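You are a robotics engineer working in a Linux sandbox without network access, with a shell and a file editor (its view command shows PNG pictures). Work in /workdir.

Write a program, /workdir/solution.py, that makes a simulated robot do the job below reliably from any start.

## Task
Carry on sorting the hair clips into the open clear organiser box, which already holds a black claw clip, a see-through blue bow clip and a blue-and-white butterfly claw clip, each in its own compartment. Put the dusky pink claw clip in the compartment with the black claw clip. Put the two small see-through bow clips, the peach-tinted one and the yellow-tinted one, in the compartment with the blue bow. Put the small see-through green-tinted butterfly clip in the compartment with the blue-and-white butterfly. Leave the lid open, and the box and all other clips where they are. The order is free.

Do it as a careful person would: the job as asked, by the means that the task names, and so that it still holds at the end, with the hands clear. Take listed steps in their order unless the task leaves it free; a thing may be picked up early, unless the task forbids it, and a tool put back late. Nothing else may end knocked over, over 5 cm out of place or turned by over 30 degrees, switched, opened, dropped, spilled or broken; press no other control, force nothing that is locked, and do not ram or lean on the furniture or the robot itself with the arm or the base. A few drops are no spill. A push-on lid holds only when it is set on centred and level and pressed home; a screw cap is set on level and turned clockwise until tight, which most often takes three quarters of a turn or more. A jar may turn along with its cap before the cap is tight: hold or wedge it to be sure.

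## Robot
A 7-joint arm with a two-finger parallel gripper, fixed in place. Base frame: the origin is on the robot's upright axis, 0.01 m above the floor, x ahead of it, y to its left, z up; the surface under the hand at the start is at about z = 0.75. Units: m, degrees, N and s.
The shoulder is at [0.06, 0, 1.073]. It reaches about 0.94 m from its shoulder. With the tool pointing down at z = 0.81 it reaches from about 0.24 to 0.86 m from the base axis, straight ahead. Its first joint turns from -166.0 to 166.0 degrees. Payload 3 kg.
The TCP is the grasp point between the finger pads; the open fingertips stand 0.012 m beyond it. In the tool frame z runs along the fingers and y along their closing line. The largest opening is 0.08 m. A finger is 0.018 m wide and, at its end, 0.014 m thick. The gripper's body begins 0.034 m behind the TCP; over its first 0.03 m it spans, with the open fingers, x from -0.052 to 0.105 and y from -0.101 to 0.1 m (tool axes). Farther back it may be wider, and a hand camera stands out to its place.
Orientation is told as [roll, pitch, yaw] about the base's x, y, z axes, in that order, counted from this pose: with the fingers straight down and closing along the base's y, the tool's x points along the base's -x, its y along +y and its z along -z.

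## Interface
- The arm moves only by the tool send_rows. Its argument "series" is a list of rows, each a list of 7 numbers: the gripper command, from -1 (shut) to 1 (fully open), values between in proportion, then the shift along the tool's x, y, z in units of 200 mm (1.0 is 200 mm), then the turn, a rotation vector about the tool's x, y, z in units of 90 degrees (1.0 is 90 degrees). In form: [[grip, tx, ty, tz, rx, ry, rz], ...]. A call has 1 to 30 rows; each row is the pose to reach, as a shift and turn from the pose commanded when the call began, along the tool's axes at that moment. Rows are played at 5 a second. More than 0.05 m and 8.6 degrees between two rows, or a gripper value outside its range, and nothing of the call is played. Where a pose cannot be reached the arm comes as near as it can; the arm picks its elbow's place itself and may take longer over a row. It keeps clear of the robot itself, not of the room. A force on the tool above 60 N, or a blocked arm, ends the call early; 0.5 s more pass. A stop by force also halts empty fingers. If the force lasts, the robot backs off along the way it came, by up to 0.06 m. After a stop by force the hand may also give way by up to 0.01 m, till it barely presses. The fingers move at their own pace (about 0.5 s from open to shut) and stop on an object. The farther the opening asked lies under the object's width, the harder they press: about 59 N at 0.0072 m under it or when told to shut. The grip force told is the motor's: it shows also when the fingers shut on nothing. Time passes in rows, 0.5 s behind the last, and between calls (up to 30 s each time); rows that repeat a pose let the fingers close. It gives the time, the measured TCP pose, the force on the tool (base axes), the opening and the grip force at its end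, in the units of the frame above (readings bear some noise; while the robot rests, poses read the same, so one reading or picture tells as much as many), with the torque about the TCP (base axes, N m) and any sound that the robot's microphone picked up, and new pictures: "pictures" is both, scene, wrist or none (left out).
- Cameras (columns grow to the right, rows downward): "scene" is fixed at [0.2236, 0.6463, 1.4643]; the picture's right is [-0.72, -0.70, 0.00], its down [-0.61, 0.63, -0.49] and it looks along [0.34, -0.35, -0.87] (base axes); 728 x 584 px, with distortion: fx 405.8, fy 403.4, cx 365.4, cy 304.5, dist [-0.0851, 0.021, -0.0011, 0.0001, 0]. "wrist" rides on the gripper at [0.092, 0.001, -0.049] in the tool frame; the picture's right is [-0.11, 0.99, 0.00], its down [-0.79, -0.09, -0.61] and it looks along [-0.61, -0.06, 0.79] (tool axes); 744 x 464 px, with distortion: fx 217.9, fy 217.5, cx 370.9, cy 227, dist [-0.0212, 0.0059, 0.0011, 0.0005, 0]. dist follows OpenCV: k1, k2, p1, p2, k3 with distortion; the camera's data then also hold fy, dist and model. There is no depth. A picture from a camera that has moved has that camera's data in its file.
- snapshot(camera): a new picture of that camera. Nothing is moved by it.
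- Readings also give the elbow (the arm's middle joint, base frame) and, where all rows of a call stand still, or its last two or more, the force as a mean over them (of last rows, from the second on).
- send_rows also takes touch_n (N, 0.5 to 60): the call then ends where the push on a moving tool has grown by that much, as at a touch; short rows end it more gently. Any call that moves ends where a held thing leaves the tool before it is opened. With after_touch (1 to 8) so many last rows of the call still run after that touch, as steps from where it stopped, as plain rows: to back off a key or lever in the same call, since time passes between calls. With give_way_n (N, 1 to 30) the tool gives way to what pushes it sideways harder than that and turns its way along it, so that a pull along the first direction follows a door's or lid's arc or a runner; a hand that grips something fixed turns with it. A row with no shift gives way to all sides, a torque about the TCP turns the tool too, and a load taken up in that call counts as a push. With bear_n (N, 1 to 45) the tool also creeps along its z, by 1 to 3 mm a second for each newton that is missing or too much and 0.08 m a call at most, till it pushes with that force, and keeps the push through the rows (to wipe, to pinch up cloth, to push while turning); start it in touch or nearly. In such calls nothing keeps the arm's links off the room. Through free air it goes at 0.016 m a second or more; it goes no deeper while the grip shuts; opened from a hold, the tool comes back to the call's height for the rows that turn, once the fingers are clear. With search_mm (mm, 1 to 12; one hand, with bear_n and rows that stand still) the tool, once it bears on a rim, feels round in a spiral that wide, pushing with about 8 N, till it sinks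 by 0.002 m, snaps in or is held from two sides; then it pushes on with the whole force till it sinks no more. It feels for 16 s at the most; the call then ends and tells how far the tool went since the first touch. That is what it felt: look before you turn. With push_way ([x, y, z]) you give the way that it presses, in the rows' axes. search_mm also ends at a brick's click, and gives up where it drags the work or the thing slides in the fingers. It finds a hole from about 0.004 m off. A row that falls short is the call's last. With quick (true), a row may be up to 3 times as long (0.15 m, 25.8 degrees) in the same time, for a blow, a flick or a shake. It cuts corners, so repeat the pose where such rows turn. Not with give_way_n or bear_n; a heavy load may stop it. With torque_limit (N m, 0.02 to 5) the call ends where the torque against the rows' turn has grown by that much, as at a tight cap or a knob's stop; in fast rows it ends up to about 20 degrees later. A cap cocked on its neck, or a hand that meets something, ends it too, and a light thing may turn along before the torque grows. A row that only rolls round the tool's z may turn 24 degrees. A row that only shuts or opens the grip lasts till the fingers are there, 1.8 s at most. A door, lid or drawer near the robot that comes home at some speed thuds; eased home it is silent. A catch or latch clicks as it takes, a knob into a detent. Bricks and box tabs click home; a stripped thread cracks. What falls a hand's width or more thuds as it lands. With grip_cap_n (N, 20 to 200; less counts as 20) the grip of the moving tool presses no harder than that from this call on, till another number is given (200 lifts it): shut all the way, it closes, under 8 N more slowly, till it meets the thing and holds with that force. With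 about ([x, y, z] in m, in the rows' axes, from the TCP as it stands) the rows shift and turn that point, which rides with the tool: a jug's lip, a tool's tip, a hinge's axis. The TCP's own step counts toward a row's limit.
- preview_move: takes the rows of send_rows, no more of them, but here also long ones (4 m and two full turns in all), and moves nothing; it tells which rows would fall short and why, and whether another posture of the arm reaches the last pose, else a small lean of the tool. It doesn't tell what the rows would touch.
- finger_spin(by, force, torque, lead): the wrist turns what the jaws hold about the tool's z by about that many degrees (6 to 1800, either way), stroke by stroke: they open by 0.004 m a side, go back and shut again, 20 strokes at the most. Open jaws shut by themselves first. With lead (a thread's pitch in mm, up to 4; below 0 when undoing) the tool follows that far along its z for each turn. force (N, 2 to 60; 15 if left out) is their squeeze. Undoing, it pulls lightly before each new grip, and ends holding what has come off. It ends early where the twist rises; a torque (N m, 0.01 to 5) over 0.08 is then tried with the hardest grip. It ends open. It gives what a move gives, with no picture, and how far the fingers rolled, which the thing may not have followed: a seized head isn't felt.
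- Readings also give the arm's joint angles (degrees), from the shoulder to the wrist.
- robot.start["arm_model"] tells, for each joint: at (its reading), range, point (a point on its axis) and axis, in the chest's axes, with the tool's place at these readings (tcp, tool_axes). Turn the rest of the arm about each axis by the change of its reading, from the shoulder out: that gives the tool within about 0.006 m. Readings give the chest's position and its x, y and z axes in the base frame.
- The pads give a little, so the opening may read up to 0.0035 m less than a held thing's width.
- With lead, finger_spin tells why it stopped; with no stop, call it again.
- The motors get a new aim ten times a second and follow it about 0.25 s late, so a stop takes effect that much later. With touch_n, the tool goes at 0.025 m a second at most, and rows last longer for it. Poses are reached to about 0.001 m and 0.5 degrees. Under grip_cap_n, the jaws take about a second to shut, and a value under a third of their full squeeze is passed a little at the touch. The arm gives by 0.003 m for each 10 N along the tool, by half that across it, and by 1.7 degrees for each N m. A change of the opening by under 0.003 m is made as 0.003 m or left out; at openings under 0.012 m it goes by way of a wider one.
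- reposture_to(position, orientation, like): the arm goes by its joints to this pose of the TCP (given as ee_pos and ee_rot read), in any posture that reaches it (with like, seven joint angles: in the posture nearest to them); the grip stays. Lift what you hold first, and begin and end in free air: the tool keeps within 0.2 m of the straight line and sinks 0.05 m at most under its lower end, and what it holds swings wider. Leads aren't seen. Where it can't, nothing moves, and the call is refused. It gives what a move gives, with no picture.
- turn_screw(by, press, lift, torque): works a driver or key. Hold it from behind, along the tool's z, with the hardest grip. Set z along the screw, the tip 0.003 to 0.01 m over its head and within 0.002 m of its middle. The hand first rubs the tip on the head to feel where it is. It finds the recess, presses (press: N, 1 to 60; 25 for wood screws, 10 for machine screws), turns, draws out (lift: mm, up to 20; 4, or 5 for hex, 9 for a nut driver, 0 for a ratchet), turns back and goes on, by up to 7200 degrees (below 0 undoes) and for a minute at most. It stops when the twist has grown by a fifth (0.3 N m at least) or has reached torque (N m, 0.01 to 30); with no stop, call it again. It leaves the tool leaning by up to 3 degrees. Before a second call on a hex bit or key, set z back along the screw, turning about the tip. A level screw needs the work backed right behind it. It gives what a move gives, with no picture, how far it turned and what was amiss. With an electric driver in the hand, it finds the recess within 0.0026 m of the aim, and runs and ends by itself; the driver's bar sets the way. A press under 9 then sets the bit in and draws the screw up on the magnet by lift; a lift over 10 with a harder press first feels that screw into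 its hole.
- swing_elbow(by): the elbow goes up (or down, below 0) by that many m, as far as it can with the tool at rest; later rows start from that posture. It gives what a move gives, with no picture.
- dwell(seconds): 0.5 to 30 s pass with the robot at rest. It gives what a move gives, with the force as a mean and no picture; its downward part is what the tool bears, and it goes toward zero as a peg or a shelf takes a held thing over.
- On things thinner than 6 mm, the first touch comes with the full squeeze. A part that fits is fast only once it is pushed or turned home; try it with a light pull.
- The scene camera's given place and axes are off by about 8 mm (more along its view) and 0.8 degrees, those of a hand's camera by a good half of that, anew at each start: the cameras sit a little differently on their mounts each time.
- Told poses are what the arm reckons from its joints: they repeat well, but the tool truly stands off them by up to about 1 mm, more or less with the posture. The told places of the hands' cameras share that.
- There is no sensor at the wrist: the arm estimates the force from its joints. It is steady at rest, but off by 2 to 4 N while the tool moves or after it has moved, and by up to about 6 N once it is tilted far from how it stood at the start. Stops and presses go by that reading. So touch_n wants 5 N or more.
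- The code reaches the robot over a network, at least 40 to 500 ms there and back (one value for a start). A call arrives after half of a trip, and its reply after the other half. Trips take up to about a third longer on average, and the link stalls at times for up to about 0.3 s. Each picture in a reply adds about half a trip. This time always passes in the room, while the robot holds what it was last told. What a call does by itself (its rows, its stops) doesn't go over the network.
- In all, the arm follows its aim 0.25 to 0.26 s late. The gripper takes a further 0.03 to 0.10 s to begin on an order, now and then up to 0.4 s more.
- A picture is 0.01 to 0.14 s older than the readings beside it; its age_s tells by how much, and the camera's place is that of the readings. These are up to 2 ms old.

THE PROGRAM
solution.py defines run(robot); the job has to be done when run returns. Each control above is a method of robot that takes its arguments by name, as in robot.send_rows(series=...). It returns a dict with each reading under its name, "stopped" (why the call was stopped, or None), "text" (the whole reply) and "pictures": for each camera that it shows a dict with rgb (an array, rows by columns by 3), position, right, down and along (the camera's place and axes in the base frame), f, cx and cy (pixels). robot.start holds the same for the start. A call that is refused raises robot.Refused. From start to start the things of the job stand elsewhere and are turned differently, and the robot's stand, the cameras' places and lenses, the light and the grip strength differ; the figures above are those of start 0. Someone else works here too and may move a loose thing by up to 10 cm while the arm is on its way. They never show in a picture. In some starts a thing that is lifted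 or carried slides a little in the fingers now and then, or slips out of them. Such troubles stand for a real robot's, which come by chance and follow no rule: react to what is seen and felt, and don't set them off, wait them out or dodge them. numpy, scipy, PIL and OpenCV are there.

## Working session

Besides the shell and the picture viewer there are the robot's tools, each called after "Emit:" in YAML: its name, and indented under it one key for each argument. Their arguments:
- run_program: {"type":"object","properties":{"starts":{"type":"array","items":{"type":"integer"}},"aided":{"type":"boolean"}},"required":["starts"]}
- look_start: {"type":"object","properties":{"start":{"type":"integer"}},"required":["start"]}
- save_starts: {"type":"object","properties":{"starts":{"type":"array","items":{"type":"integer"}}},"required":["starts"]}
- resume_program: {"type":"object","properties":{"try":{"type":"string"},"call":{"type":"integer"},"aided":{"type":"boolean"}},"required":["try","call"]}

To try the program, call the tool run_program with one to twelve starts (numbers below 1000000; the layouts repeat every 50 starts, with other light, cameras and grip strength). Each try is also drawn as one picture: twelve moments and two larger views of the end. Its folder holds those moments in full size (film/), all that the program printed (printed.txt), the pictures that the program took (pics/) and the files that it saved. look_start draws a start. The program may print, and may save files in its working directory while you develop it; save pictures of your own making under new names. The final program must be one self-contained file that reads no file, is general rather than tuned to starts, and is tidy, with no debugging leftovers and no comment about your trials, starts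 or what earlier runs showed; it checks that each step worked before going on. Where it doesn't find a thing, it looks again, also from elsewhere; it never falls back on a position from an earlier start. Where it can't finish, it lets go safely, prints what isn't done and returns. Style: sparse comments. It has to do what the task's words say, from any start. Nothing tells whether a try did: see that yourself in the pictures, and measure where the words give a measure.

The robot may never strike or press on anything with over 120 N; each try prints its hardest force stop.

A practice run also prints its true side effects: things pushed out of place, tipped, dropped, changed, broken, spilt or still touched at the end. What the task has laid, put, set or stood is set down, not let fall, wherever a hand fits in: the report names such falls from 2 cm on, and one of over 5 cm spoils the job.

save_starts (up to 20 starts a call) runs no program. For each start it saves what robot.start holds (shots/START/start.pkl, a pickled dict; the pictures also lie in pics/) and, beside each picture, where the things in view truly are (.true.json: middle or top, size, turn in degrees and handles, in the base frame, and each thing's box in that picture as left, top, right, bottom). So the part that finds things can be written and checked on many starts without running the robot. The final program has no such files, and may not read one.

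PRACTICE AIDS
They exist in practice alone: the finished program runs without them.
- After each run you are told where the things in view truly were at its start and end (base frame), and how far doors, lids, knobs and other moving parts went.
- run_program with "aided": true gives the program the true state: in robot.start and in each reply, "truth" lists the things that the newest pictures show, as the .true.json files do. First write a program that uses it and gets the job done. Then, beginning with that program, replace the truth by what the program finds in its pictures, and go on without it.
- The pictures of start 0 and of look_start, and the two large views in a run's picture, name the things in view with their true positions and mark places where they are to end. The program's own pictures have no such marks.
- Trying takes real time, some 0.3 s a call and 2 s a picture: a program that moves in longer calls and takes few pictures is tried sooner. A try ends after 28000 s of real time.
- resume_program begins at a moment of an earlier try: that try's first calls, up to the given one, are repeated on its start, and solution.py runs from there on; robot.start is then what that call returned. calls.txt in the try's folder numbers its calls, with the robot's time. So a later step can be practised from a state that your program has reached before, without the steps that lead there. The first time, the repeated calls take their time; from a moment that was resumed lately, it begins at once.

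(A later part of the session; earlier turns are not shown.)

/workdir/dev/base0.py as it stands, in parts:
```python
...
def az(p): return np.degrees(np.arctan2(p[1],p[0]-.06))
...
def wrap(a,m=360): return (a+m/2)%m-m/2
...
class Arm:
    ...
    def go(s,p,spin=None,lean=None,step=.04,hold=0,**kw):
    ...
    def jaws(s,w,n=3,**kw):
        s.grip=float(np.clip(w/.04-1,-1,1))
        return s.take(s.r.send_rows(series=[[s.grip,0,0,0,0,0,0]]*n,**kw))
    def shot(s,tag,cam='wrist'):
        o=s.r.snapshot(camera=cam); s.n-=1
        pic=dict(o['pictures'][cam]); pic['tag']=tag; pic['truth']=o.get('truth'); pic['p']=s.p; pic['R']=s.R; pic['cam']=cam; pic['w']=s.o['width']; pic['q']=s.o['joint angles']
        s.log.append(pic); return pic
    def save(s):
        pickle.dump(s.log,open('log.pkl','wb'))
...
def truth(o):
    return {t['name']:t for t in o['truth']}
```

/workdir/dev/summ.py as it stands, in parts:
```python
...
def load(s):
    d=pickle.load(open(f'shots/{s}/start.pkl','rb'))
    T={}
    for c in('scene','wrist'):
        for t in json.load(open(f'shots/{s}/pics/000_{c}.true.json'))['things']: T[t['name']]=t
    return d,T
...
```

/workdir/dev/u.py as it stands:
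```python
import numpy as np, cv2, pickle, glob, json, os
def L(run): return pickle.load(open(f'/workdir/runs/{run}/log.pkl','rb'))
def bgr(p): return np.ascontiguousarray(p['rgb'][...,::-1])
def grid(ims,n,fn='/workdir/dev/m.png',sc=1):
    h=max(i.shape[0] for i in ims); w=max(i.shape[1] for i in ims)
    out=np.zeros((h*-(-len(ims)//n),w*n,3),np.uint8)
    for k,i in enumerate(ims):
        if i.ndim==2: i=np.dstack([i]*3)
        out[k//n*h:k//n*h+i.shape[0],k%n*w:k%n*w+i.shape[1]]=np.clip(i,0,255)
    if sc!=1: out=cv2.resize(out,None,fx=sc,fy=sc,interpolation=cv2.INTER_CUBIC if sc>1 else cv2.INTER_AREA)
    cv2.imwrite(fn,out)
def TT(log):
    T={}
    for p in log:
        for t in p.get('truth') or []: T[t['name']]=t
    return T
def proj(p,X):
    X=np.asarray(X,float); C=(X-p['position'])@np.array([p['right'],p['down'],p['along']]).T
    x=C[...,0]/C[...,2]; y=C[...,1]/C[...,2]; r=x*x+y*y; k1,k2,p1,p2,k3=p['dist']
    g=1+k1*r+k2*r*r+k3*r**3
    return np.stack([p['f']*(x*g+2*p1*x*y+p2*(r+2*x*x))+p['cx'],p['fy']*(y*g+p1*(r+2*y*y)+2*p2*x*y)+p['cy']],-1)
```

Emit:
run_program:
  starts: [0]
  aided: true

```text
start 0: the program ran to its end; ended at 103 s after 65 calls; force stops 0; side effects: none; picture: runs/006_start0/film.png
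truly, at the start (base frame, m): pink claw hair clip middle [0.647, 0.412, 0.756], turned -25.0 degrees; organiser box first compartment top [0.749, 0.305, 0.753], turned -88.0 degrees; peach bow hair clip middle [0.755, 0.561, 0.757], turned -103.0 degrees; organiser box third compartment top [0.752, 0.23, 0.753], turned -88.0 degrees; green butterfly hair clip middle [0.531, 0.542, 0.757], turned -171.0 degrees; organiser box fifth compartment top [0.755, 0.155, 0.753], turned -88.0 degrees; yellow bow hair clip middle [0.715, 0.615, 0.757], turned 143.0 degrees; clear shell hair clip middle [0.601, 0.497, 0.757], turned -66.0 degrees; pink claw hair clip jaw middle [0.648, 0.415, 0.77], turned to -0.0 degrees (shut 0.0, open 52.0)
truly, at the end (base frame, m): pink claw hair clip middle [0.647, 0.412, 0.756], turned -25.0 degrees; organiser box first compartment top [0.749, 0.305, 0.753], turned -88.0 degrees; peach bow hair clip middle [0.755, 0.561, 0.757], turned -103.0 degrees; organiser box third compartment top [0.752, 0.23, 0.753], turned -88.0 degrees; green butterfly hair clip middle [0.531, 0.542, 0.757], turned -171.0 degrees; organiser box fifth compartment top [0.755, 0.155, 0.753], turned -88.0 degrees; yellow bow hair clip middle [0.715, 0.615, 0.757], turned 143.0 degrees; pink claw hair clip jaw middle [0.648, 0.415, 0.77], turned to -0.0 degrees (shut 0.0, open 52.0); peach bow hair clip jaw middle [0.756, 0.56, 0.751], turned to -0.0 degrees (shut 0.0, open 24.0); black claw hair clip jaw middle [0.771, 0.306, 0.768], turned to -0.0 degrees (shut 0.0, open 52.0); black claw hair clip middle [0.769, 0.306, 0.759], turned -91.0 degrees; clear shell hair clip middle [0.601, 0.497, 0.757], turned -66.0 degrees; clear shell hair clip jaw middle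 [0.6, 0.5, 0.751], turned to -0.0 degrees (shut 0.0, open 24.0); yellow bow hair clip jaw middle [0.714, 0.614, 0.751], turned to -0.0 degrees (shut 0.0, open 24.0); blue bow hair clip middle [0.77, 0.231, 0.761], turned -90.0 degrees; blue bow hair clip jaw middle [0.772, 0.231, 0.755], turned to -0.0 degrees (shut 0.0, open 24.0)
truly, parts that move: pink claw hair clip jaw turns from 0 (shut) to 52 (open) degrees: -0 at the start, -0 to -0 on the way, -0 at the end; black claw hair clip jaw turns from 0 (shut) to 52 (open) degrees: -0 at the start, -0 to -0 on the way, -0 at the end; black flat hair clip jaw turns from 0 (shut) to 26 (open) degrees: -0 at the start, -0 to -0 on the way, -0 at the end; frosted flat hair clip jaw turns from 0 (shut) to 26 (open) degrees: -0 at the start, -0 to -0 on the way, -0 at the end; yellow box handle turns from 0 (shut) to 90 (open) degrees: 0.3 at the start, 0.3 to 0.3 on the way, 0.3 at the end; organiser box lid turns from 0 (shut) to 194 (open) degrees: 194 at the start, 194 to 194 on the way, 194 at the end; organiser box latch turns from 0 (shut) to 100 (open) degrees: 70 at the start, 70 to 70 on the way, 70 at the end; peach bow hair clip jaw turns from 0 (shut) to 24 (open) degrees: -0 at the start, -0 to -0 on the way, -0 at the end
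920 got 0.8885 z 0.7805 lean 35.0 L 0.7189 [30.0, 88.1, 8.9, 29.4, -12.2, 27.9, -176.7]
reach 30 want 0.8690 got 0.8689 z 0.7796 lean 30.2 L 0.7068 [28.3, 77.0, 8.6, 48.0, -13.7, 25.4, -174.2]
reach 30 want 0.8750 got 0.8749 z 0.7803 lean 29.7 L 0.7133 [28.9, 80.4, 9.0, 41.2, -13.3, 29.3, -175.2]
reach 30 want 0.8780 got 0.8776 z 0.7803 lean 30.2 L 0.7152 [29.2, 81.8, 8.8, 38.7, -13.2, 29.8, -174.8]
reach 30 want 0.8810 got 0.8810 z 0.7796 lean 30.0 L 0.7189 [29.9, 87.0, 9.5, 29.2, -12.2, 34.3, -177.0]
short [-0.003  -0.0018  0.0001] None [30.5, 88.9, 8.9, 25.5, -11.0, 36.0, -177.7]
reach 30 want 0.8850 got 0.8815 z 0.7801 lean 30.0 L 0.7193 [30.5, 88.9, 8.9, 25.5, -11.0, 36.0, -177.7]
reach 20 want 0.8490 got 0.8486 z 0.7802 lean 20.0 L 0.7069 [28.5, 74.5, 8.8, 48.1, -12.0, 38.0, -175.4]
reach 20 want 0.8550 got 0.8549 z 0.7799 lean 19.9 L 0.7133 [28.9, 78.0, 9.3, 41.5, -11.5, 41.2, -176.4]
reach 20 want 0.8580 got 0.8582 z 0.7798 lean 20.1 L 0.7161 [29.4, 80.2, 9.0, 37.4, -11.5, 42.9, -176.5]
reach 20 want 0.8610 got 0.8610 z 0.7799 lean 20.1 L 0.7189 [30.1, 84.1, 9.1, 30.1, -11.1, 46.2, -177.2]
short [-0.0036 -0.0018 -0.0001] None [30.1, 84.1, 9.1, 30.1, -11.1, 46.2, -177.2]
reach 20 want 0.8650 got 0.8610 z 0.7799 lean 20.1 L 0.7189 [30.1, 84.1, 9.1, 30.1, -11.1, 46.2, -177.2]
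reach 10 want 0.8220 got 0.8222 z 0.7810 lean 9.9 L 0.7075 [28.1, 72.8, 9.8, 47.4, -11.2, 50.6, -176.2]
reach 10 want 0.8280 got 0.8279 z 0.7792 lean 9.9 L 0.7134 [28.8, 76.3, 9.9, 41.1, -11.1, 53.3, -177.1]
reach 10 want 0.8310 got 0.8301 z 0.7801 lean 9.9 L 0.7154 [29.2, 77.4, 9.5, 38.8, -11.2, 54.4, -176.5]
reach 10 want 0.8340 got 0.8341 z 0.7799 lean 10.0 L 0.7191 [30.0, 82.6, 9.6, 29.3, -10.5, 58.6, -177.7]
short [-0.003  -0.0026  0.    ] None [30.0, 82.5, 9.6, 29.3, -10.5, 58.6, -177.7]
reach 10 want 0.8380 got 0.8341 z 0.7800 lean 10.0 L 0.7191 [30.0, 82.5, 9.6, 29.3, -10.5, 58.6, -177.7]
reach 0 want 0.7900 got 0.7902 z 0.7800 lean 0.3 L 0.7065 [29.9, 70.7, 6.3, 48.4, -7.0, 60.9, -177.6]
reach 0 want 0.7960 got 0.7963 z 0.7805 lean -0.3 L 0.7145 [30.3, 75.2, 6.5, 39.8, -6.7, 65.5, -178.2]
reach 0 want 0.7990 got 0.7985 z 0.7796 lean 0.3 L 0.7147 [30.5, 75.4, 6.3, 39.7, -6.9, 64.9, -178.0]
reach 0 want 0.8020 got 0.8014 z 0.7803 lean -0.2 L 0.7192 [31.2, 82.1, 6.2, 27.1, -6.3, 71.1, -178.9]
short [-0.0038 -0.0026  0.0003] None [31.2, 82.1, 6.2, 27.1, -6.3, 71.1, -178.9]
reach 0 want 0.8060 got 0.8014 z 0.7803 lean -0.2 L 0.7192 [31.2, 82.1, 6.2, 27.1, -6.3, 71.1, -178.9]
```

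```bash
cd /workdir; grep -v ^short runs/006_start0/printed.txt | head -28| cut -c1-130; grep ^short runs/006_start0/printed.txt | head -3
```

```text
lean 0 -0.0 [0.7135 0.4242 0.7624] [0.0, 0.7, 1.1] [-0.15, 0.11, 0.07] tip 0.7504
lean 20 19.8 [0.7567 0.4517 0.7647] [0.6, 1.3, 2.9] [-0.14, 0.22, 0.09] tip 0.7503
lean 30 30.1 [0.7773 0.4657 0.7654] [0.3, -0.8, 2.4] [0.08, 0.21, 0.21] tip 0.7505
lean 35 34.8 [0.7855 0.471  0.7656] [-0.5, -1.2, 3.4] [0.06, 0.3, 0.27] tip 0.7506
lean 40 39.8 [0.7894 0.4737 0.7655] [-1.6, -0.3, 4.5] [-0.06, 0.25, 0.03] tip 0.7505
lean 45 45.2 [0.794  0.4767 0.7652] [1.2, 0.9, 1.5] [-0.15, 0.21, 0.17] tip 0.7504
lean 50 50.1 [0.7983 0.4802 0.7649] [-1.1, 1.1, 5.6] [-0.26, 0.33, 0.03] tip 0.7503
reach 45 want 0.8850 got 0.8849 z 0.7814 lean 45.3 L 0.7073 [25.3, 82.7, 12.4, 45.1, -32.1, 8.5, -161.0]
reach 45 want 0.8910 got 0.8909 z 0.7799 lean 44.8 L 0.7136 [25.7, 86.3, 14.7, 38.6, -30.8, 12.1, -164.6]
reach 45 want 0.8940 got 0.8944 z 0.7806 lean 44.9 L 0.7168 [26.0, 89.2, 16.7, 33.4, -29.4, 14.3, -168.2]
reach 45 want 0.8970 got 0.8961 z 0.7797 lean 45.1 L 0.7186 [27.7, 93.2, 16.6, 26.1, -25.8, 16.9, -171.2]
reach 45 want 0.9010 got 0.8961 z 0.7797 lean 45.1 L 0.7186 [27.7, 93.2, 16.5, 26.1, -25.8, 16.9, -171.2]
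reach 40 want 0.8820 got 0.8812 z 0.7799 lean 39.8 L 0.7072 [23.8, 81.4, 16.5, 45.9, -31.9, 15.5, -164.6]
reach 40 want 0.8880 got 0.8880 z 0.7795 lean 40.2 L 0.7136 [24.9, 85.2, 17.4, 39.0, -30.8, 18.0, -166.5]
reach 40 want 0.8910 got 0.8913 z 0.7804 lean 39.7 L 0.7169 [25.7, 87.7, 18.5, 33.7, -29.6, 21.0, -168.9]
reach 40 want 0.8940 got 0.8936 z 0.7801 lean 40.3 L 0.7187 [27.2, 93.0, 20.5, 24.4, -27.8, 24.2, -173.1]
reach 40 want 0.8980 got 0.8935 z 0.7800 lean 40.3 L 0.7187 [27.2, 93.0, 20.5, 24.4, -27.9, 24.1, -173.1]
reach 35 want 0.8760 got 0.8759 z 0.7799 lean 34.9 L 0.7070 [25.5, 79.2, 13.9, 46.8, -25.0, 20.8, -168.3]
reach 35 want 0.8820 got 0.8817 z 0.7802 lean 34.9 L 0.7125 [26.0, 82.3, 14.7, 41.1, -24.1, 23.4, -170.0]
reach 35 want 0.8850 got 0.8852 z 0.7796 lean 35.1 L 0.7158 [26.4, 84.5, 15.5, 37.2, -23.4, 24.9, -171.4]
reach 35 want 0.8880 got 0.8879 z 0.7803 lean 35.2 L 0.7181 [27.1, 87.3, 16.3, 31.8, -22.4, 27.2, -173.6]
reach 35 want 0.8920 got 0.8885 z 0.7805 lean 35.0 L 0.7189 [30.0, 88.1, 8.9, 29.4, -12.2, 27.9, -176.7]
reach 30 want 0.8690 got 0.8689 z 0.7796 lean 30.2 L 0.7068 [28.3, 77.0, 8.6, 48.0, -13.7, 25.4, -174.2]
reach 30 want 0.8750 got 0.8749 z 0.7803 lean 29.7 L 0.7133 [28.9, 80.4, 9.0, 41.2, -13.3, 29.3, -175.2]
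reach 30 want 0.8780 got 0.8776 z 0.7803 lean 30.2 L 0.7152 [29.2, 81.8, 8.8, 38.7, -13.2, 29.8, -174.8]
reach 30 want 0.8810 got 0.8810 z 0.7796 lean 30.0 L 0.7189 [29.9, 87.0, 9.5, 29.2, -12.2, 34.3, -177.0]
reach 30 want 0.8850 got 0.8815 z 0.7801 lean 30.0 L 0.7193 [30.5, 88.9, 8.9, 25.5, -11.0, 36.0, -177.7]
reach 20 want 0.8490 got 0.8486 z 0.7802 lean 20.0 L 0.7069 [28.5, 74.5, 8.8, 48.1, -12.0, 38.0, -175.4]
short [-0.0007 -0.0006  0.0124] stopped in row 17: the force on the tool changed by as much as was asked; the commanded pose now lies on the row's line, as far along as the tool got [24.5, 70.1, 15.6, 53.8, -17.3, 58.1, -173.4]
short [ 0.0006 -0.0004  0.0147] stopped in row 16: the force on the tool changed by as much as was asked; the commanded pose now lies on the row's line, as far along as the tool got [23.9, 71.3, 14.8, 57.7, -21.6, 33.3, -170.5]
short [0.0002 0.     0.0154] stopped in row 16: the force on the tool changed by as much as was asked; the commanded pose now lies on the row's line, as far along as the tool got [24.6, 75.3, 13.6, 54.4, -24.5, 22.2, -168.0]
```

```bash
cd /workdir
cat > dev/ex4.py <<'E'
def run(robot):
    a=Arm(robot,200,600)
    T=truth(robot.start); zt=T['organiser box first compartment']['top'][2]-.003
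    for n in ['peach bow hair clip','yellow bow hair clip','green butterfly hair clip','pink claw hair clip']:
        for k in (0,90):
            t=T[n]; c=np.array(t['centre']); 
            if 'claw' in n: c=(c+T[n+' jaw']['centre'])/2
            c[2]=zt+.012+(.002 if 'claw' not in n else .008)
            spin=wrap(t['yaw']+k-90-az(c)-20,180)+20
            a.grip=.4
            a.go(c+.06*Z,spin,0); a.shot(n+' above'); a.go(c,step=.02)
            o=a.jaws(0,6,grip_cap_n=20); w=o['width']
            o=a.go(c+.05*Z,step=.02); p=a.shot(n+' held'); T.update({x['name']:x for x in p['truth']}); t=T[n]
            print(n,k,'w',w,o['width'],o['grip_force'],'off',np.round(a.R.T@(t['centre']-a.p),4),'yaw %.0f'%wrap(t['yaw']+k-90-az(c)-a.spin,180),t['tilt'],T.get(n+' jaw',{}).get('now'))
            a.go(c+.0005*Z,step=.02); a.jaws(w+.012); a.go(c+.06*Z)
            p=a.shot(n+' after'); T.update({x['name']:x for x in p['truth']}); print('   after',T[n]['tilt'])
    a.save()
E
cat dev/base0.py dev/ex4.py > solution.py
```

```text
(no output)
```

Emit:
run_program:
  starts: [10]
  aided: true

```text
start 10: the program ran to its end; ended at 108 s after 80 calls; force stops 0; side effects: none; picture: runs/007_start10/film.png
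truly, at the start (base frame, m): pink claw hair clip middle [0.659, 0.388, 0.764], turned -21.0 degrees; organiser box first compartment top [0.734, 0.274, 0.761], turned -82.0 degrees; peach bow hair clip middle [0.556, 0.377, 0.765], turned 114.0 degrees; organiser box third compartment top [0.745, 0.2, 0.761], turned -82.0 degrees; green butterfly hair clip middle [0.576, 0.557, 0.765], turned 37.0 degrees; organiser box fifth compartment top [0.756, 0.126, 0.761], turned -82.0 degrees; yellow bow hair clip middle [0.487, 0.436, 0.765], turned -61.0 degrees; white plush rabbit middle [0.572, -0.007, 0.775]; pink plush hair clip jaw middle [0.664, 0.006, 0.792], turned to -0.0 degrees (shut 0.0, open 24.0); pink plush hair clip middle [0.668, 0.006, 0.788], turned 1.0 degrees; silver bow hair clip middle [0.474, 0.113, 0.765], turned -40.0 degrees; cotton bud tub lid middle [0.658, -0.383, 0.843], turned -149.0 degrees; pink flat hair clip jaw middle [0.594, 0.088, 0.77], turned to -0.0 degrees (shut 0.0, open 26.0); blue flat hair clip middle [0.587, 0.077, 0.759], turned -157.0 degrees; blue flat hair clip jaw middle [0.594, 0.08, 0.764], turned to -0.0 degrees (shut 0.0, open 26.0); pink plush middle [0.671, 0.016, 0.771]
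truly, at the end (base frame, m): pink claw hair clip middle [0.66, 0.389, 0.764], turned -21.0 degrees; peach bow hair clip middle [0.556, 0.379, 0.765], turned 113.0 degrees; organiser box third compartment top [0.745, 0.2, 0.761], turned -82.0 degrees; green butterfly hair clip middle [0.58, 0.561, 0.765], turned 38.0 degrees; organiser box fifth compartment top [0.756, 0.126, 0.761], turned -82.0 degrees; yellow bow hair clip middle [0.488, 0.437, 0.765], turned -62.0 degrees; pink claw hair clip jaw middle [0.661, 0.392, 0.778], turned to -0.0 degrees (shut 0.0, open 52.0); clear shell hair clip middle [0.631, 0.505, 0.765], turned -96.0 degrees; clear shell hair clip jaw middle [0.632, 0.508, 0.759], turned to -0.0 degrees (shut 0.0, open 24.0); black claw hair clip jaw middle [0.756, 0.278, 0.775], turned to -0.0 degrees (shut 0.0, open 52.0); black claw hair clip middle [0.754, 0.278, 0.767], turned -85.0 degrees; black flat hair clip jaw middle [0.608, 0.224, 0.764], turned to -0.0 degrees (shut 0.0, open 26.0); black flat hair clip middle [0.613, 0.217, 0.759], turned -56.0 degrees; blue star hair clip middle [0.592, 0.192, 0.765], turned -100.0 degrees; blue star hair clip jaw middle [0.588, 0.194, 0.761], turned to -0.0 degrees (shut 0.0, open 24.0); blue bow hair clip middle [0.763, 0.204, 0.769], turned -84.0 degrees
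truly, parts that move: pink plush hair clip jaw turns from 0 (shut) to 24 (open) degrees: -0 at the start, -0 to -0 on the way, -0 at the end; pink flat hair clip jaw turns from 0 (shut) to 26 (open) degrees: -0 at the start, -0 to -0 on the way, -0 at the end; blue flat hair clip jaw turns from 0 (shut) to 26 (open) degrees: -0 at the start, -0 to -0 on the way, -0 at the end; pink claw hair clip jaw turns from 0 (shut) to 52 (open) degrees: -0 at the start, -0 to -0 on the way, -0 at the end; clear shell hair clip jaw turns from 0 (shut) to 24 (open) degrees: -0 at the start, -0 to -0 on the way, -0 at the end; black flat hair clip jaw turns from 0 (shut) to 26 (open) degrees: -0 at the start, -0 to -0 on the way, -0 at the end; long pale pink hair clip jaw turns from 0 (shut) to 24 (open) degrees: -0 at the start, -0 to -0 on the way, -0 at the end; yellow bow hair clip jaw turns from 0 (shut) to 24 (open) degrees: -0 at the start, -0 to -0 on the way, -0 at the end
peach bow hair clip 0 w 0.0282 0.0282 17.2 off [-0.0012  0.0005  0.0072] yaw -0 1 -0.0
   after 0
peach bow hair clip 90 w 0.0239 0.0239 16.6 off [ 0.001  -0.0004  0.0066] yaw -1 1 -0.0
   after 0
yellow bow hair clip 0 w 0.0307 0.0307 16.6 off [0.0005 0.0004 0.0077] yaw -0 1 -0.0
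   after 0
yellow bow hair clip 90 w 0.0232 0.0232 16.7 off [-0.001  -0.0008  0.0072] yaw -1 0 -0.0
   after 0
green butterfly hair clip 0 w 0.031 0.031 16.5 off [-0.0002 -0.0001  0.007 ] yaw -0 0 -0.0
   after 0
green butterfly hair clip 90 w 0.0205 0.0205 17.4 off [-0.0004  0.0005  0.0071] yaw 0 0 -0.0
   after 0
pink claw hair clip 0 w 0.036 0.036 17.8 off [0.0009 0.     0.0138] yaw 0 104 -0.0
   after 104
pink claw hair clip 90 w 0.0316 0.0316 16.7 off [-0.0006 -0.0015  0.012 ] yaw -1 103 -0.0
   after 104
```

```bash
cd /workdir/dev; python3 -c "
from u import *
l=L('007_start10')
grid([bgr(p)[270:450,260:500]*1.5 for p in l if 'held' in p['tag']],4,sc=2)
"
```

```text
(no output)
```

View /workdir/dev/m.png

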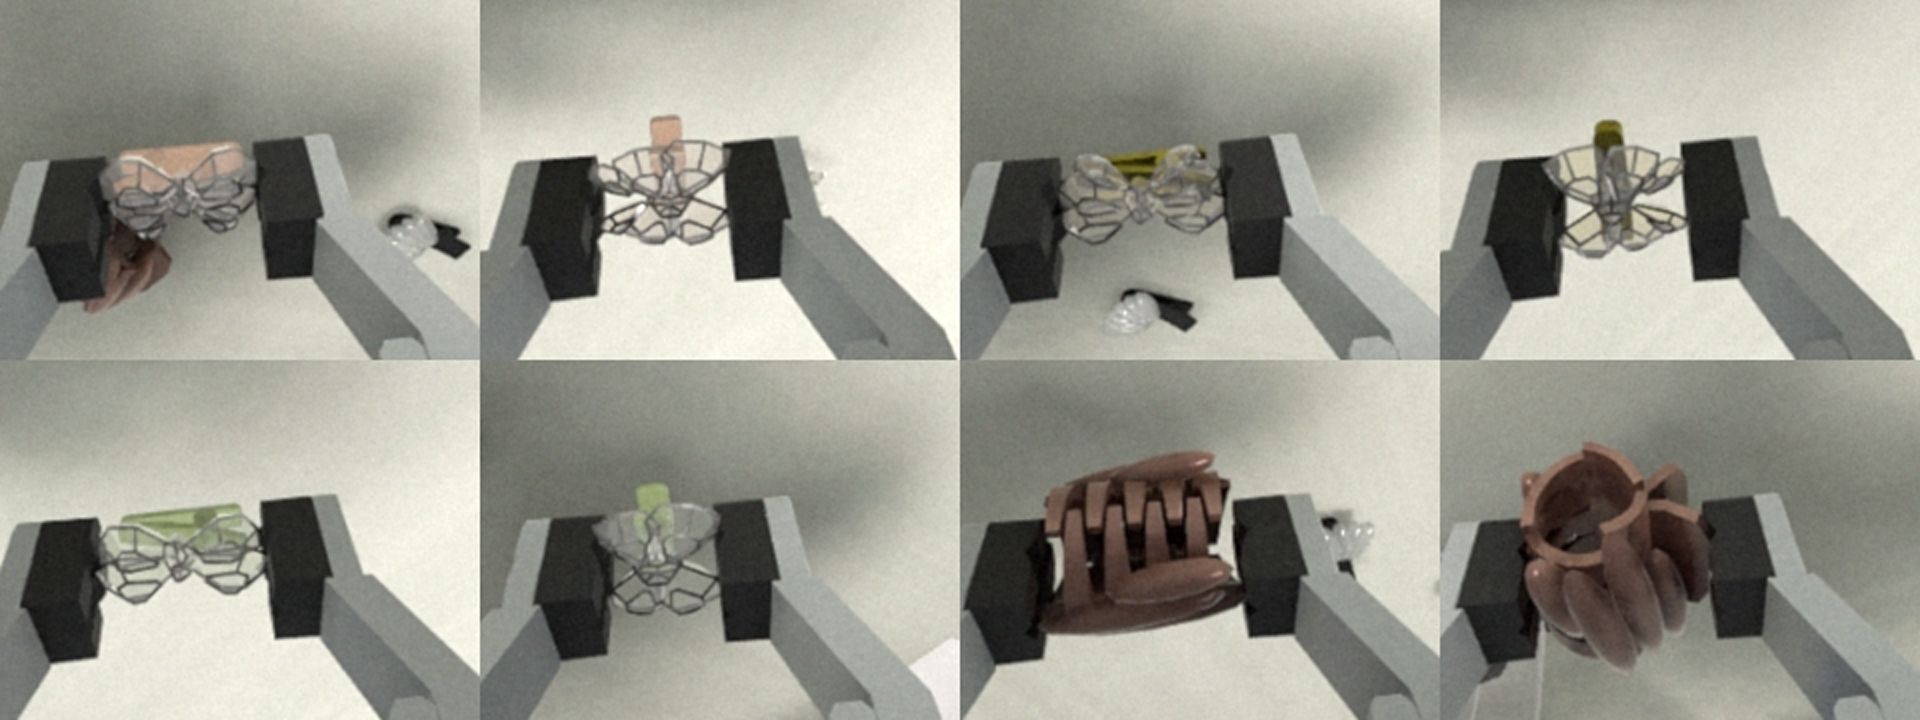

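```bash
cd /workdir
mkdir -p src; cat > src/a_head.py <<'E'
"""Sort four hair clips into the compartments of the organiser box that hold their like."""
import itertools

import cv2
import numpy as np
from scipy import ndimage
from scipy.optimize import least_squares
from scipy.spatial.transform import Rotation

UP = np.array([0.0, 0.0, 1.0])
TOOL_DOWN = np.diag([-1.0, 1.0, -1.0])
SHOULDER = np.array([0.06, 0.0, 1.073])
TIP = 0.012


def turn(axis, degrees):
    return Rotation.from_euler(axis, degrees, degrees=True).as_matrix()


def wrap(angle, period=360.0):
    return (angle + period / 2) % period - period / 2


def heading(degrees):
    return np.array([np.cos(np.radians(degrees)), np.sin(np.radians(degrees)), 0.0])


def bearing(p):
    return np.degrees(np.arctan2(p[1] - SHOULDER[1], p[0] - SHOULDER[0]))


def radius(p):
    return np.hypot(p[0] - SHOULDER[0], p[1] - SHOULDER[1])


def polar(r, degrees, z):
    return at_height(SHOULDER + r * heading(degrees), z)


def at_height(p, z):
    return np.array([p[0], p[1], z], float)


def apart(p, q):
    return float(np.hypot(p[0] - q[0], p[1] - q[1]))


def corners(*spans):
    return np.array(list(itertools.product(*spans)), float)


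def blur(image, sigma):
    return cv2.GaussianBlur(image, (0, 0), sigma)

E
cat > src/b_view.py <<'E'

# ---------------------------------------------------------------- pictures

def finger_parts(width):
    """Corner points of convex pieces of both fingers, in the tool frame."""
    parts = []
    for side in (-1, 1):
        pad = corners((-0.009, 0.009), (0.0, 0.015), (-0.007, TIP))
        shank = np.vstack([corners((-0.009, 0.009), (0.006, 0.015), [-0.004]),
                           corners((-0.0105, 0.0105), (0.011, 0.0265), (-0.021, -0.036))])
        parts += [(part + [0, width / 2, 0]) * [1, side, 1] for part in (pad, shank)]
    return parts


class View:
    """A wrist picture. `mount` is the shared correction of the camera's told place and axes."""

    def __init__(self, picture, tcp, axes, width, mount):
        self.rgb = np.asarray(picture["rgb"])
        self.told_place = np.array(picture["position"], float)
        self.told_axes = np.array([picture["right"], picture["down"], picture["along"]], float).T
        self.focal = np.array([picture["f"], picture.get("fy", picture["f"])], float)
        self.middle = np.array([picture["cx"], picture["cy"]], float)
        self.dist = np.array(picture.get("dist", np.zeros(5)), float)
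        self.tcp, self.tool_axes, self.width, self.mount = tcp, axes, width, mount
        self.clear = self.clear_of_hand()

    def pose(self):
        return (self.told_place + self.told_axes @ self.mount[:3],
                self.told_axes @ Rotation.from_rotvec(self.mount[3:]).as_matrix())

    def project(self, points):
        place, axes = self.pose()
        local = (np.asarray(points) - place) @ axes
        depth = np.maximum(local[..., 2], 1e-4)
        x, y = local[..., 0] / depth, local[..., 1] / depth
        r2 = np.minimum(x * x + y * y, 6.0)
        k1, k2, p1, p2, k3 = self.dist
        gain = 1 + r2 * (k1 + r2 * (k2 + r2 * k3))
        near = r2 < 6.0
        u = x * gain + near * (2 * p1 * x * y + p2 * (r2 + 2 * x * x))
        v = y * gain + near * (2 * p2 * x * y + p1 * (r2 + 2 * y * y))
        return np.stack([u, v], -1) * self.focal + self.middle

    def clear_of_hand(self):
        mask = np.ones(self.rgb.shape[:2], np.uint8)
        body = corners((-0.02, 0.02), (-0.102, 0.102), (-0.034, -0.06))
        for part in finger_parts(self.width) + [body]:
            pixels = self.project(self.tcp + part @ self.tool_axes.T)
            cv2.fillConvexPoly(mask, cv2.convexHull(np.clip(pixels, -9999, 9999).astype(np.int32)), 0)
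        margin = int(self.focal[0] * (0.025 if self.mount.any() else 0.09))
        return cv2.erode(mask, np.ones((2 * margin + 1,) * 2, np.uint8))

    def sample(self, points, image=None):
        """Values of the picture at a 2-D array of points, and where they are really seen."""
        pixels = np.clip(self.project(points), -9, 9999).astype(np.float32)
        image = self.rgb.astype(np.float32) if image is None else image
        values = cv2.remap(image, pixels, None, cv2.INTER_LINEAR, borderMode=cv2.BORDER_REPLICATE)
        return values, cv2.remap(self.clear, pixels, None, cv2.INTER_NEAREST) > 0


class Sheet:
    """A level square grid of points; its columns run along `yaw`."""

    def __init__(self, centre, half, step, yaw=0.0):
        self.centre, self.step = np.array(centre, float), step
        self.half = int(round(half / step))
        self.axes = np.array([heading(yaw), heading(yaw + 90)])
        self.size = 2 * self.half + 1

    def point(self, cell):
        return self.centre + (np.asarray(cell, float) - self.half) * self.step @ self.axes

    def cell(self, point):
        return (np.asarray(point) - self.centre) @ self.axes.T / self.step + self.half

    def points(self):
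        return self.point(np.stack(np.meshgrid(np.arange(self.size), np.arange(self.size)), -1))


def landmarks(view, desk):
    """Distinct spots of the picture laid flat on the desk: their points and descriptors."""
    place, axes = view.pose()
    height = place[2] - desk
    sheet = Sheet(at_height(place + 0.8 * height * axes[:, 2], desk), 1.7 * height, height / view.focal[0])
    flat, seen = view.sample(sheet.points())
    grey = np.sqrt(flat.mean(-1))
    grey = np.clip(grey * 170 / np.median(grey[seen]), 0, 255).astype(np.uint8)
    mask = cv2.erode(seen.astype(np.uint8), np.ones((11, 11), np.uint8))
    spots, descriptors = cv2.SIFT_create(1500, contrastThreshold=0.02).detectAndCompute(grey, mask)
    small = [k for k, spot in enumerate(spots) if spot.size < 12]
    if not small:
        return np.zeros((0, 3)), np.zeros((0, 128))
    descriptors = np.sqrt(descriptors[small] / descriptors[small].sum(1, keepdims=True))
    return sheet.point(np.array([spots[k].pt for k in small]) - 0.25), descriptors


def calibrate(views, desk):
    """Fit the camera's mount so that rays to the same spots meet. Returns the spots' places."""
    marks = [landmarks(view, desk) for view in views]
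    index, rays = [], []
    for i, j in itertools.combinations(range(len(views)), 2):
        (p, dp), (q, dq) = marks[i], marks[j]
        if min(len(p), len(q)) < 2:
            continue
        unlike = np.sqrt(np.maximum(2 - 2 * dp @ dq.T, 0))
        best, two = unlike.argmin(1), np.partition(unlike, 1, axis=1)
        good = ((two[:, 0] < 0.8 * two[:, 1]) & (unlike.argmin(0)[best] == np.arange(len(p)))
                & (np.linalg.norm(p - q[best], axis=1) < 0.06))
        (place_i, axes_i), (place_j, axes_j) = views[i].pose(), views[j].pose()
        rays += list(np.stack([(p[good] - place_i) @ axes_i, (q[best[good]] - place_j) @ axes_j], 1))
        index += [(i, j)] * int(good.sum())
    if len(index) < 40:
        return np.zeros((0, 3))
    rays = np.array(rays) / np.linalg.norm(rays, axis=2, keepdims=True)
    places = np.array([view.told_place for view in views])[np.array(index)]
    axes = np.array([view.told_axes for view in views])[np.array(index)]

    def meet(mount):
        origin = places + axes @ mount[:3]
        way = np.einsum("nkij,nkj->nki", axes @ Rotation.from_rotvec(mount[3:]).as_matrix(), rays)
        base, normal = origin[:, 1] - origin[:, 0], np.cross(way[:, 0], way[:, 1])
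        levers = np.cross(base[:, None], way)
        miss = (base * normal).sum(1) / np.linalg.norm(levers, axis=(1, 2)) * views[0].focal[0]
        sine2 = (normal ** 2).sum(1) + 1e-9
        return miss, origin[:, 0] + way[:, 0] * ((levers[:, 1] * normal).sum(1) / sine2)[:, None], sine2

    spread = np.array([0.004] * 3 + [0.007] * 3)
    mount = views[0].mount
    for scale in (4.0, 1.5, 0.6):
        mount[:] = least_squares(lambda m: np.r_[meet(m)[0], 0.3 * m / spread], mount,
                                 loss="cauchy", f_scale=scale, x_scale=spread).x
    miss, spots, sine2 = meet(mount)
    for view in views:
        view.clear = view.clear_of_hand()
    return spots[(np.abs(miss) < 1.0) & (sine2 > 0.04)]

E
cat > dev/lib.py <<'E'
import glob,sys
sys.path.insert(0,'/workdir/dev')
from u import *
for _f in sorted(glob.glob('/workdir/src/*.py')): exec(compile(open(_f).read(),_f,'exec'))
def views(log):
    m=np.zeros(6); V=[]
    for p in log:
        if p['cam']!='wrist': continue
        v=View(p,p['p'],p['R'],p.get('w',.08),m); v.tag=p['tag']; v.truth={t['name']:t for t in p.get('truth') or []}; V.append(v)
    return V
E
cd dev; cat > t1.py <<'E'
from lib import *
import time
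np.set_printoptions(precision=2,suppress=True,linewidth=150)
for s in (1,4,7,12):
    l=L(f'004_start{s}'); T=TT(l); zt=T['clear organiser box']['foot_top_z'][0]
    for sub in (range(9),(0,1,4,7),(0,2,5,6,8)):
        V=views([l[i] for i in sub]); t=time.time()
        P=calibrate(V,.76); m=V[0].mount
        print(s,len(P),m[:3]*1e3,np.degrees(m[3:]),'z pct',(np.percentile(P[:,2],[5,15,30,50,70])-zt)*1e3,'%.1fs'%(time.time()-t))
E
python3 t1.py
```

```text
1 149 [ 2.09 -0.24  2.06] [ 0.27  0.07 -0.15] z pct [ 0.82  3.28  5.48 10.01 11.51] 1.4s
1 29 [ 2.1  -2.66  3.29] [ 0.11  0.05 -0.06] z pct [-2.21  0.15  0.76  2.    4.71] 0.6s
1 20 [1.75 1.4  0.39] [0.31 0.01 0.1 ] z pct [ 0.9   5.39 10.91 13.18 14.06] 0.8s
4 184 [-1.82 -4.77  2.75] [-0.44  0.29 -0.11] z pct [-9.07 -7.51 -5.67 -2.82  0.34] 2.7s
4 36 [-1.32 -1.45  0.43] [-0.51  0.34 -0.19] z pct [-2.53 -0.26  0.82  2.54  4.86] 1.1s
4 30 [-2.3  -2.46 -3.42] [-1.02  0.39 -0.17] z pct [-1.6  -0.22  2.06  4.34  7.21] 1.3s
7 306 [ 4.41  1.82 -8.6 ] [ 0.36 -0.    0.28] z pct [-1.33  0.45  4.17  7.64  9.34] 2.3s
7 65 [ 3.87  0.15 -5.72] [0.25 0.12 0.11] z pct [-3.14 -1.87  1.07  3.57  6.05] 1.0s
7 46 [ 3.53 -3.68 -1.13] [ 0.12  0.27 -0.04] z pct [-10.18  -7.89  -4.37  -0.68   3.06] 1.2s
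12 106 [-2.56 -7.71 11.82] [-0.92  0.31 -0.23] z pct [-12.41  -7.65  -5.23  -0.93   2.16] 3.1s
12 21 [ -2.62   0.07 -10.92] [-0.27  1.22 -3.4 ] z pct [-4.6  -3.52  1.43  2.98  8.21] 1.3s
12 32 [-1.02  0.17  1.21] [-1.01  0.25 -0.13] z pct [ 6.    7.08 10.48 15.58 17.32] 1.7s
```

```bash
cd /workdir/dev; cat > t2.py <<'E'
from lib import *
ims=[]
for run,i in (('004_start12',7),('004_start4',0),('007_start10',0),('007_start10',7)):
    V=views(L(run)); v=V[i]
    if '004' in run:
        d=pickle.load(open(f'/workdir/shots/{run.split("start")[1]}/start.pkl','rb'))
    for side in (-1,1):
        P=(corners((-0.009,0.009),(0,.014),(-.006,.012))+[0,v.width/2,0])*[1,side,1]
        uv=v.project(v.tcp+P@v.tool_axes.T); c=uv.mean(0); h=v.focal[0]*.2; k=200/h
        M=np.array([[k,0,200-k*c[0]],[0,k,200-k*c[1]]])
        im=cv2.warpAffine((255*(v.rgb[...,::-1]/255.)**.55).astype(np.uint8),M,(400,400),flags=cv2.INTER_CUBIC)
        for q,p in zip(uv,P): cv2.circle(im,tuple(int(x) for x in M@np.r_[q,1]),2,(0,0,255) if p[0]>0 else (0,255,0),-1)
        ims.append(im)
grid(ims,4)
E
python3 t2.py
```

```text
(no output)
```

View /workdir/dev/m.png

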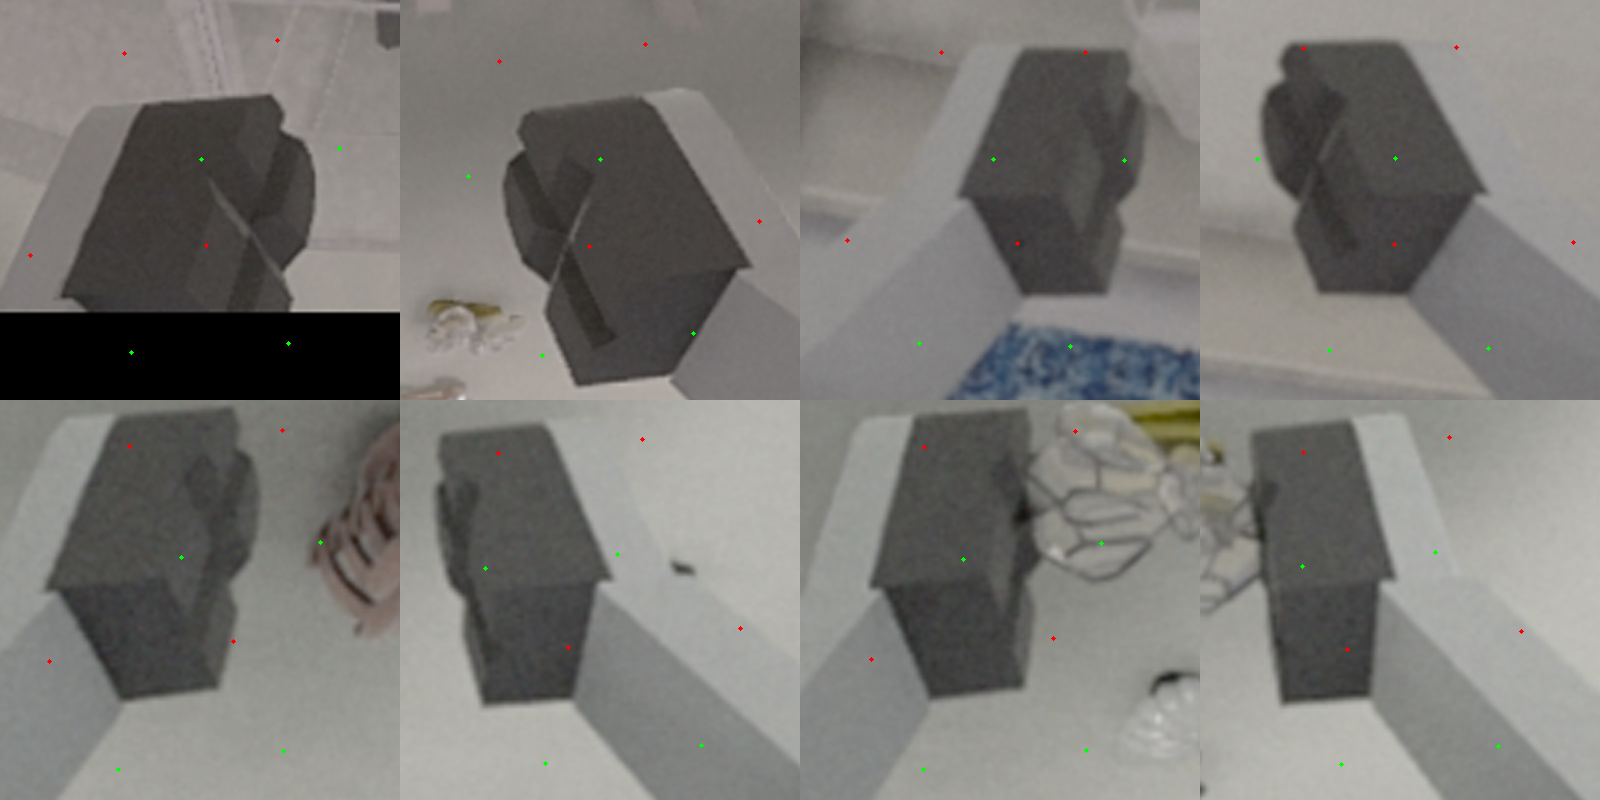

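```bash
cd /workdir; python3 - <<'E'
s=open('src/b_view.py').read()
i=s.index('def calibrate')
s=s[:i]+'''def pad_corners(views):
    """The outer tip corner of each dark finger pad: its place in the first view, and its pixel."""
    view = views[0]
    same = [v.rgb.mean(-1) for v in views if abs(v.width - view.width) < 0.0003]
    grey = blur(np.log(np.percentile(same, 60, axis=0) + 8).astype(np.float32), 0.7)
    slopes = np.gradient(grey)[::-1]
    along = np.linspace(0, 1, 10)[:, None, None]
    edges = (PAD_EDGES[:, 0] + along * (PAD_EDGES[:, 1] - PAD_EDGES[:, 0]))
    places, pixels = [], []
    for side in (-1, 1):
        outline, corner = (view.tcp + ((part + [0, view.width / 2, 0]) * [1, side, 1]) @ view.tool_axes.T
                           for part in (edges, PAD_CORNER))
        line = view.project(outline)
        outward = np.gradient(line, axis=0)[..., ::-1] * [side, -side]
        outward /= np.linalg.norm(outward, axis=-1, keepdims=True)
        shift = np.zeros(2)
        for span, step in ((0.12 * view.focal[0], 1.0), (1.0, 0.1)):
            shifts = shift + corners(*[np.arange(-span, span, step)] * 2)
            spots = np.moveaxis(line + shifts[:, None, None], -1, 0)[::-1]
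            rise = sum(ndimage.map_coordinates(slopes[k], spots, order=1 if step == 1 else 3) * outward[..., k]
                       for k in (0, 1))
            shift = shifts[np.tanh(rise / 0.25).sum((1, 2)).argmax()]
        places.append(corner)
        pixels.append(view.project(corner) + shift)
    return np.array(places), np.array(pixels)


class Calibration:
    """Finds the wrist camera's mount from the finger pads and from spots seen in several pictures."""

    SPREAD = np.array([0.004] * 3 + [0.007] * 3)

    def __init__(self, views, desk):
        self.view, self.mount = views[0], views[0].mount
        self.rays = np.zeros((0, 2, 3))
        for _ in range(2):
            self.pads = pad_corners(views)
            self.solve(30.0)
        for view in views:
            view.clear = view.clear_of_hand()
        self.match(views, desk)
        for scale in (3.0, 0.7):
            self.solve(scale)

    def match(self, views, desk):
        marks = [landmarks(view, desk) for view in views]
        index, rays = [], [self.rays]
        for i, j in itertools.combinations(range(len(views)), 2):
            (p, dp), (q, dq) = marks[i], marks[j]
            if min(len(p), len(q)) < 2:
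                continue
            unlike = np.sqrt(np.maximum(2 - 2 * dp @ dq.T, 0))
            unlike[np.linalg.norm(p[:, None] - q, axis=2) > 0.05] = 0.8
            best, two = unlike.argmin(1), np.partition(unlike, 1, axis=1)
            good = (two[:, 0] < np.minimum(0.85 * two[:, 1], 0.55)) & (unlike.argmin(0)[best] == np.arange(len(p)))
            (place_i, axes_i), (place_j, axes_j) = views[i].pose(), views[j].pose()
            rays.append(np.stack([(p[good] - place_i) @ axes_i, (q[best[good]] - place_j) @ axes_j], 1))
            index += [(i, j)] * int(good.sum())
        index, rays = np.array(index, int).reshape(-1, 2), np.concatenate(rays)
        self.rays = rays / np.linalg.norm(rays, axis=2, keepdims=True)
        self.places = np.array([view.told_place for view in views])[index]
        self.axes = np.array([view.told_axes for view in views])[index]

    def meet(self):
        """For each pair of rays: their miss in pixels, where they meet, and their angle's sine squared."""
        origin = self.places + self.axes @ self.mount[:3]
        way = np.einsum("nkij,nkj->nki", self.axes @ Rotation.from_rotvec(self.mount[3:]).as_matrix(), self.rays)
        base, normal = origin[:, 1] - origin[:, 0], np.cross(way[:, 0], way[:, 1])
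        levers = np.cross(base[:, None], way)
        miss = (base * normal).sum(1) / (np.linalg.norm(levers, axis=(1, 2)) + 1e-9) * self.view.focal[0]
        sine2 = (normal ** 2).sum(1) + 1e-9
        return miss, origin[:, 0] + way[:, 0] * ((levers[:, 1] * normal).sum(1) / sine2)[:, None], sine2

    def errors(self, mount):
        self.mount[:] = mount
        pads = (self.view.project(self.pads[0]) - self.pads[1]).ravel()
        return np.r_[np.tile(pads, 25), 0.4 * mount / self.SPREAD, self.meet()[0] if len(self.rays) else []]

    def solve(self, scale):
        self.errors(least_squares(self.errors, self.mount.copy(), loss="cauchy", f_scale=scale, x_scale=self.SPREAD).x)

    def spots(self):
        miss, spots, sine2 = self.meet()
        return spots[(np.abs(miss) < 1.0) & (sine2 > 0.04)]

'''
s=s.replace('''def finger_parts''','''PAD_CORNER = np.array([0.00875, 0.0100, TIP])
PAD_EDGES = np.array([[[0.00875, 0.002, TIP], [0.00875, 0.009, TIP]],
                      [[0.00875, 0.0100, 0.011], [0.00875, 0.0110, -0.002]],
                      [[-0.00875, 0.008, -0.004], [-0.00875, 0.002, -0.004]]])


def finger_parts''',1)
open('src/b_view.py','w').write(s)
E
cd dev; cat > t2.py <<'E'
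from lib import *
np.set_printoptions(precision=2,suppress=True,linewidth=150)
ims=[]
for s in (12,4,1,7):
    l=L(f'004_start{s}'); T=TT(l); zt=T['clear organiser box']['foot_top_z'][0]
    for sub in ((0,1,4,7),(0,2,5,6,8),range(9)):
        V=views([l[i] for i in sub]); v=V[0]
        C=Calibration(V,.76); m=C.mount; P=C.spots()
        print(s,len(P),m[:3]*1e3,np.degrees(m[3:]),'z pct',(np.percentile(P[:,2],[5,15,30,50,70])-zt)*1e3,C.errors(m.copy())[:4],np.median(abs(C.meet()[0])))
    for side in (-1,1):
        P=(PAD_EDGES.reshape(-1,3)+[0,v.width/2,0])*[1,side,1]
        uv=v.project(v.tcp+P@v.tool_axes.T); c=uv.mean(0); h=v.focal[0]*.2; k=150/h
        M=np.array([[k,0,150-k*c[0]],[0,k,150-k*c[1]]])
        im=cv2.warpAffine((255*(np.percentile([x.rgb[...,::-1] for x in V],60,axis=0)/255.)**.55).astype(np.uint8),M,(300,300),flags=cv2.INTER_CUBIC)
        for q,p in zip(uv,P): cv2.circle(im,tuple(int(x) for x in M@np.r_[q,1]),2,(0,0,255) if p[0]>0 else (0,255,0),-1)
        ims.append(im)
grid(ims,4)
E
python3 t2.py
```

```text
12 66 [-1.51 -3.37  4.94] [-0.82  0.16 -0.02] z pct [-5.59 -0.75  1.69  5.69  8.94] [-0.01  0.03  0.01 -0.04] 7.532905990212496
12 69 [-1.5  -4.41  5.41] [-1.55  0.15 -0.05] z pct [-0.73  2.2   5.89 10.22 11.73] [ 0.   -0.02  0.01  0.02] 6.924970141596779
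12 299 [-1.73 -3.48  4.97] [-0.9   0.24 -0.09] z pct [-3.37  0.91  3.95  8.05 11.61] [-0.04 -0.07  0.03  0.04] 7.3897473044004185
4 51 [-1.73 -2.16 -5.18] [-0.66  0.06  0.21] z pct [-7.27 -2.02  0.28  1.73  3.54] [-0.05  0.03  0.01 -0.05] 2.535999592659692
4 88 [-2.35 -2.33 -4.97] [-0.79  0.31  0.08] z pct [-11.3   -1.78   0.99   4.     8.07] [-0.01 -0.1   0.05  0.07] 1.9575194205331603
4 355 [-2.17 -1.85 -5.09] [-0.54  0.22  0.04] z pct [-8.15 -1.92  0.28  3.57  8.49] [-0.07 -0.42  0.18  0.19] 1.7895828441385844
1 63 [ 1.39 -3.03  1.36] [ 0.26  0.18 -0.09] z pct [-5.04 -2.24  0.14  3.47  6.31] [-0.02  0.03  0.   -0.04] 1.6908270209253322
1 44 [ 1.59 -2.74  1.3 ] [ 0.42  0.08 -0.1 ] z pct [-6.51 -3.35  1.06  4.28  8.02] [-0.01 -0.04  0.02  0.03] 2.0783197898356605
1 316 [ 1.29 -3.24  1.54] [ 0.12  0.21 -0.16] z pct [-6.41 -2.35  1.3   4.81  9.04] [-0.06 -0.08  0.08  0.02] 1.4881408335274857
7 135 [ 3.84  0.42 -9.28] [0.19 0.02 0.33] z pct [-6.73 -1.28  0.84  4.91  7.72] [-0.07  0.08 -0.02 -0.09] 2.547549731630789
7 118 [ 3.25  0.2  -9.19] [0.07 0.25 0.24] z pct [-8.02  0.73  3.96  7.92 16.65] [-0.04  0.04  0.   -0.06] 3.178082427499035
7 691 [ 4.3   0.89 -8.42] [0.25 0.01 0.28] z pct [-7.12 -0.25  3.33  7.2  10.34] [-2.34 -0.01  0.1  -0.12] 2.3108027626061136
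```

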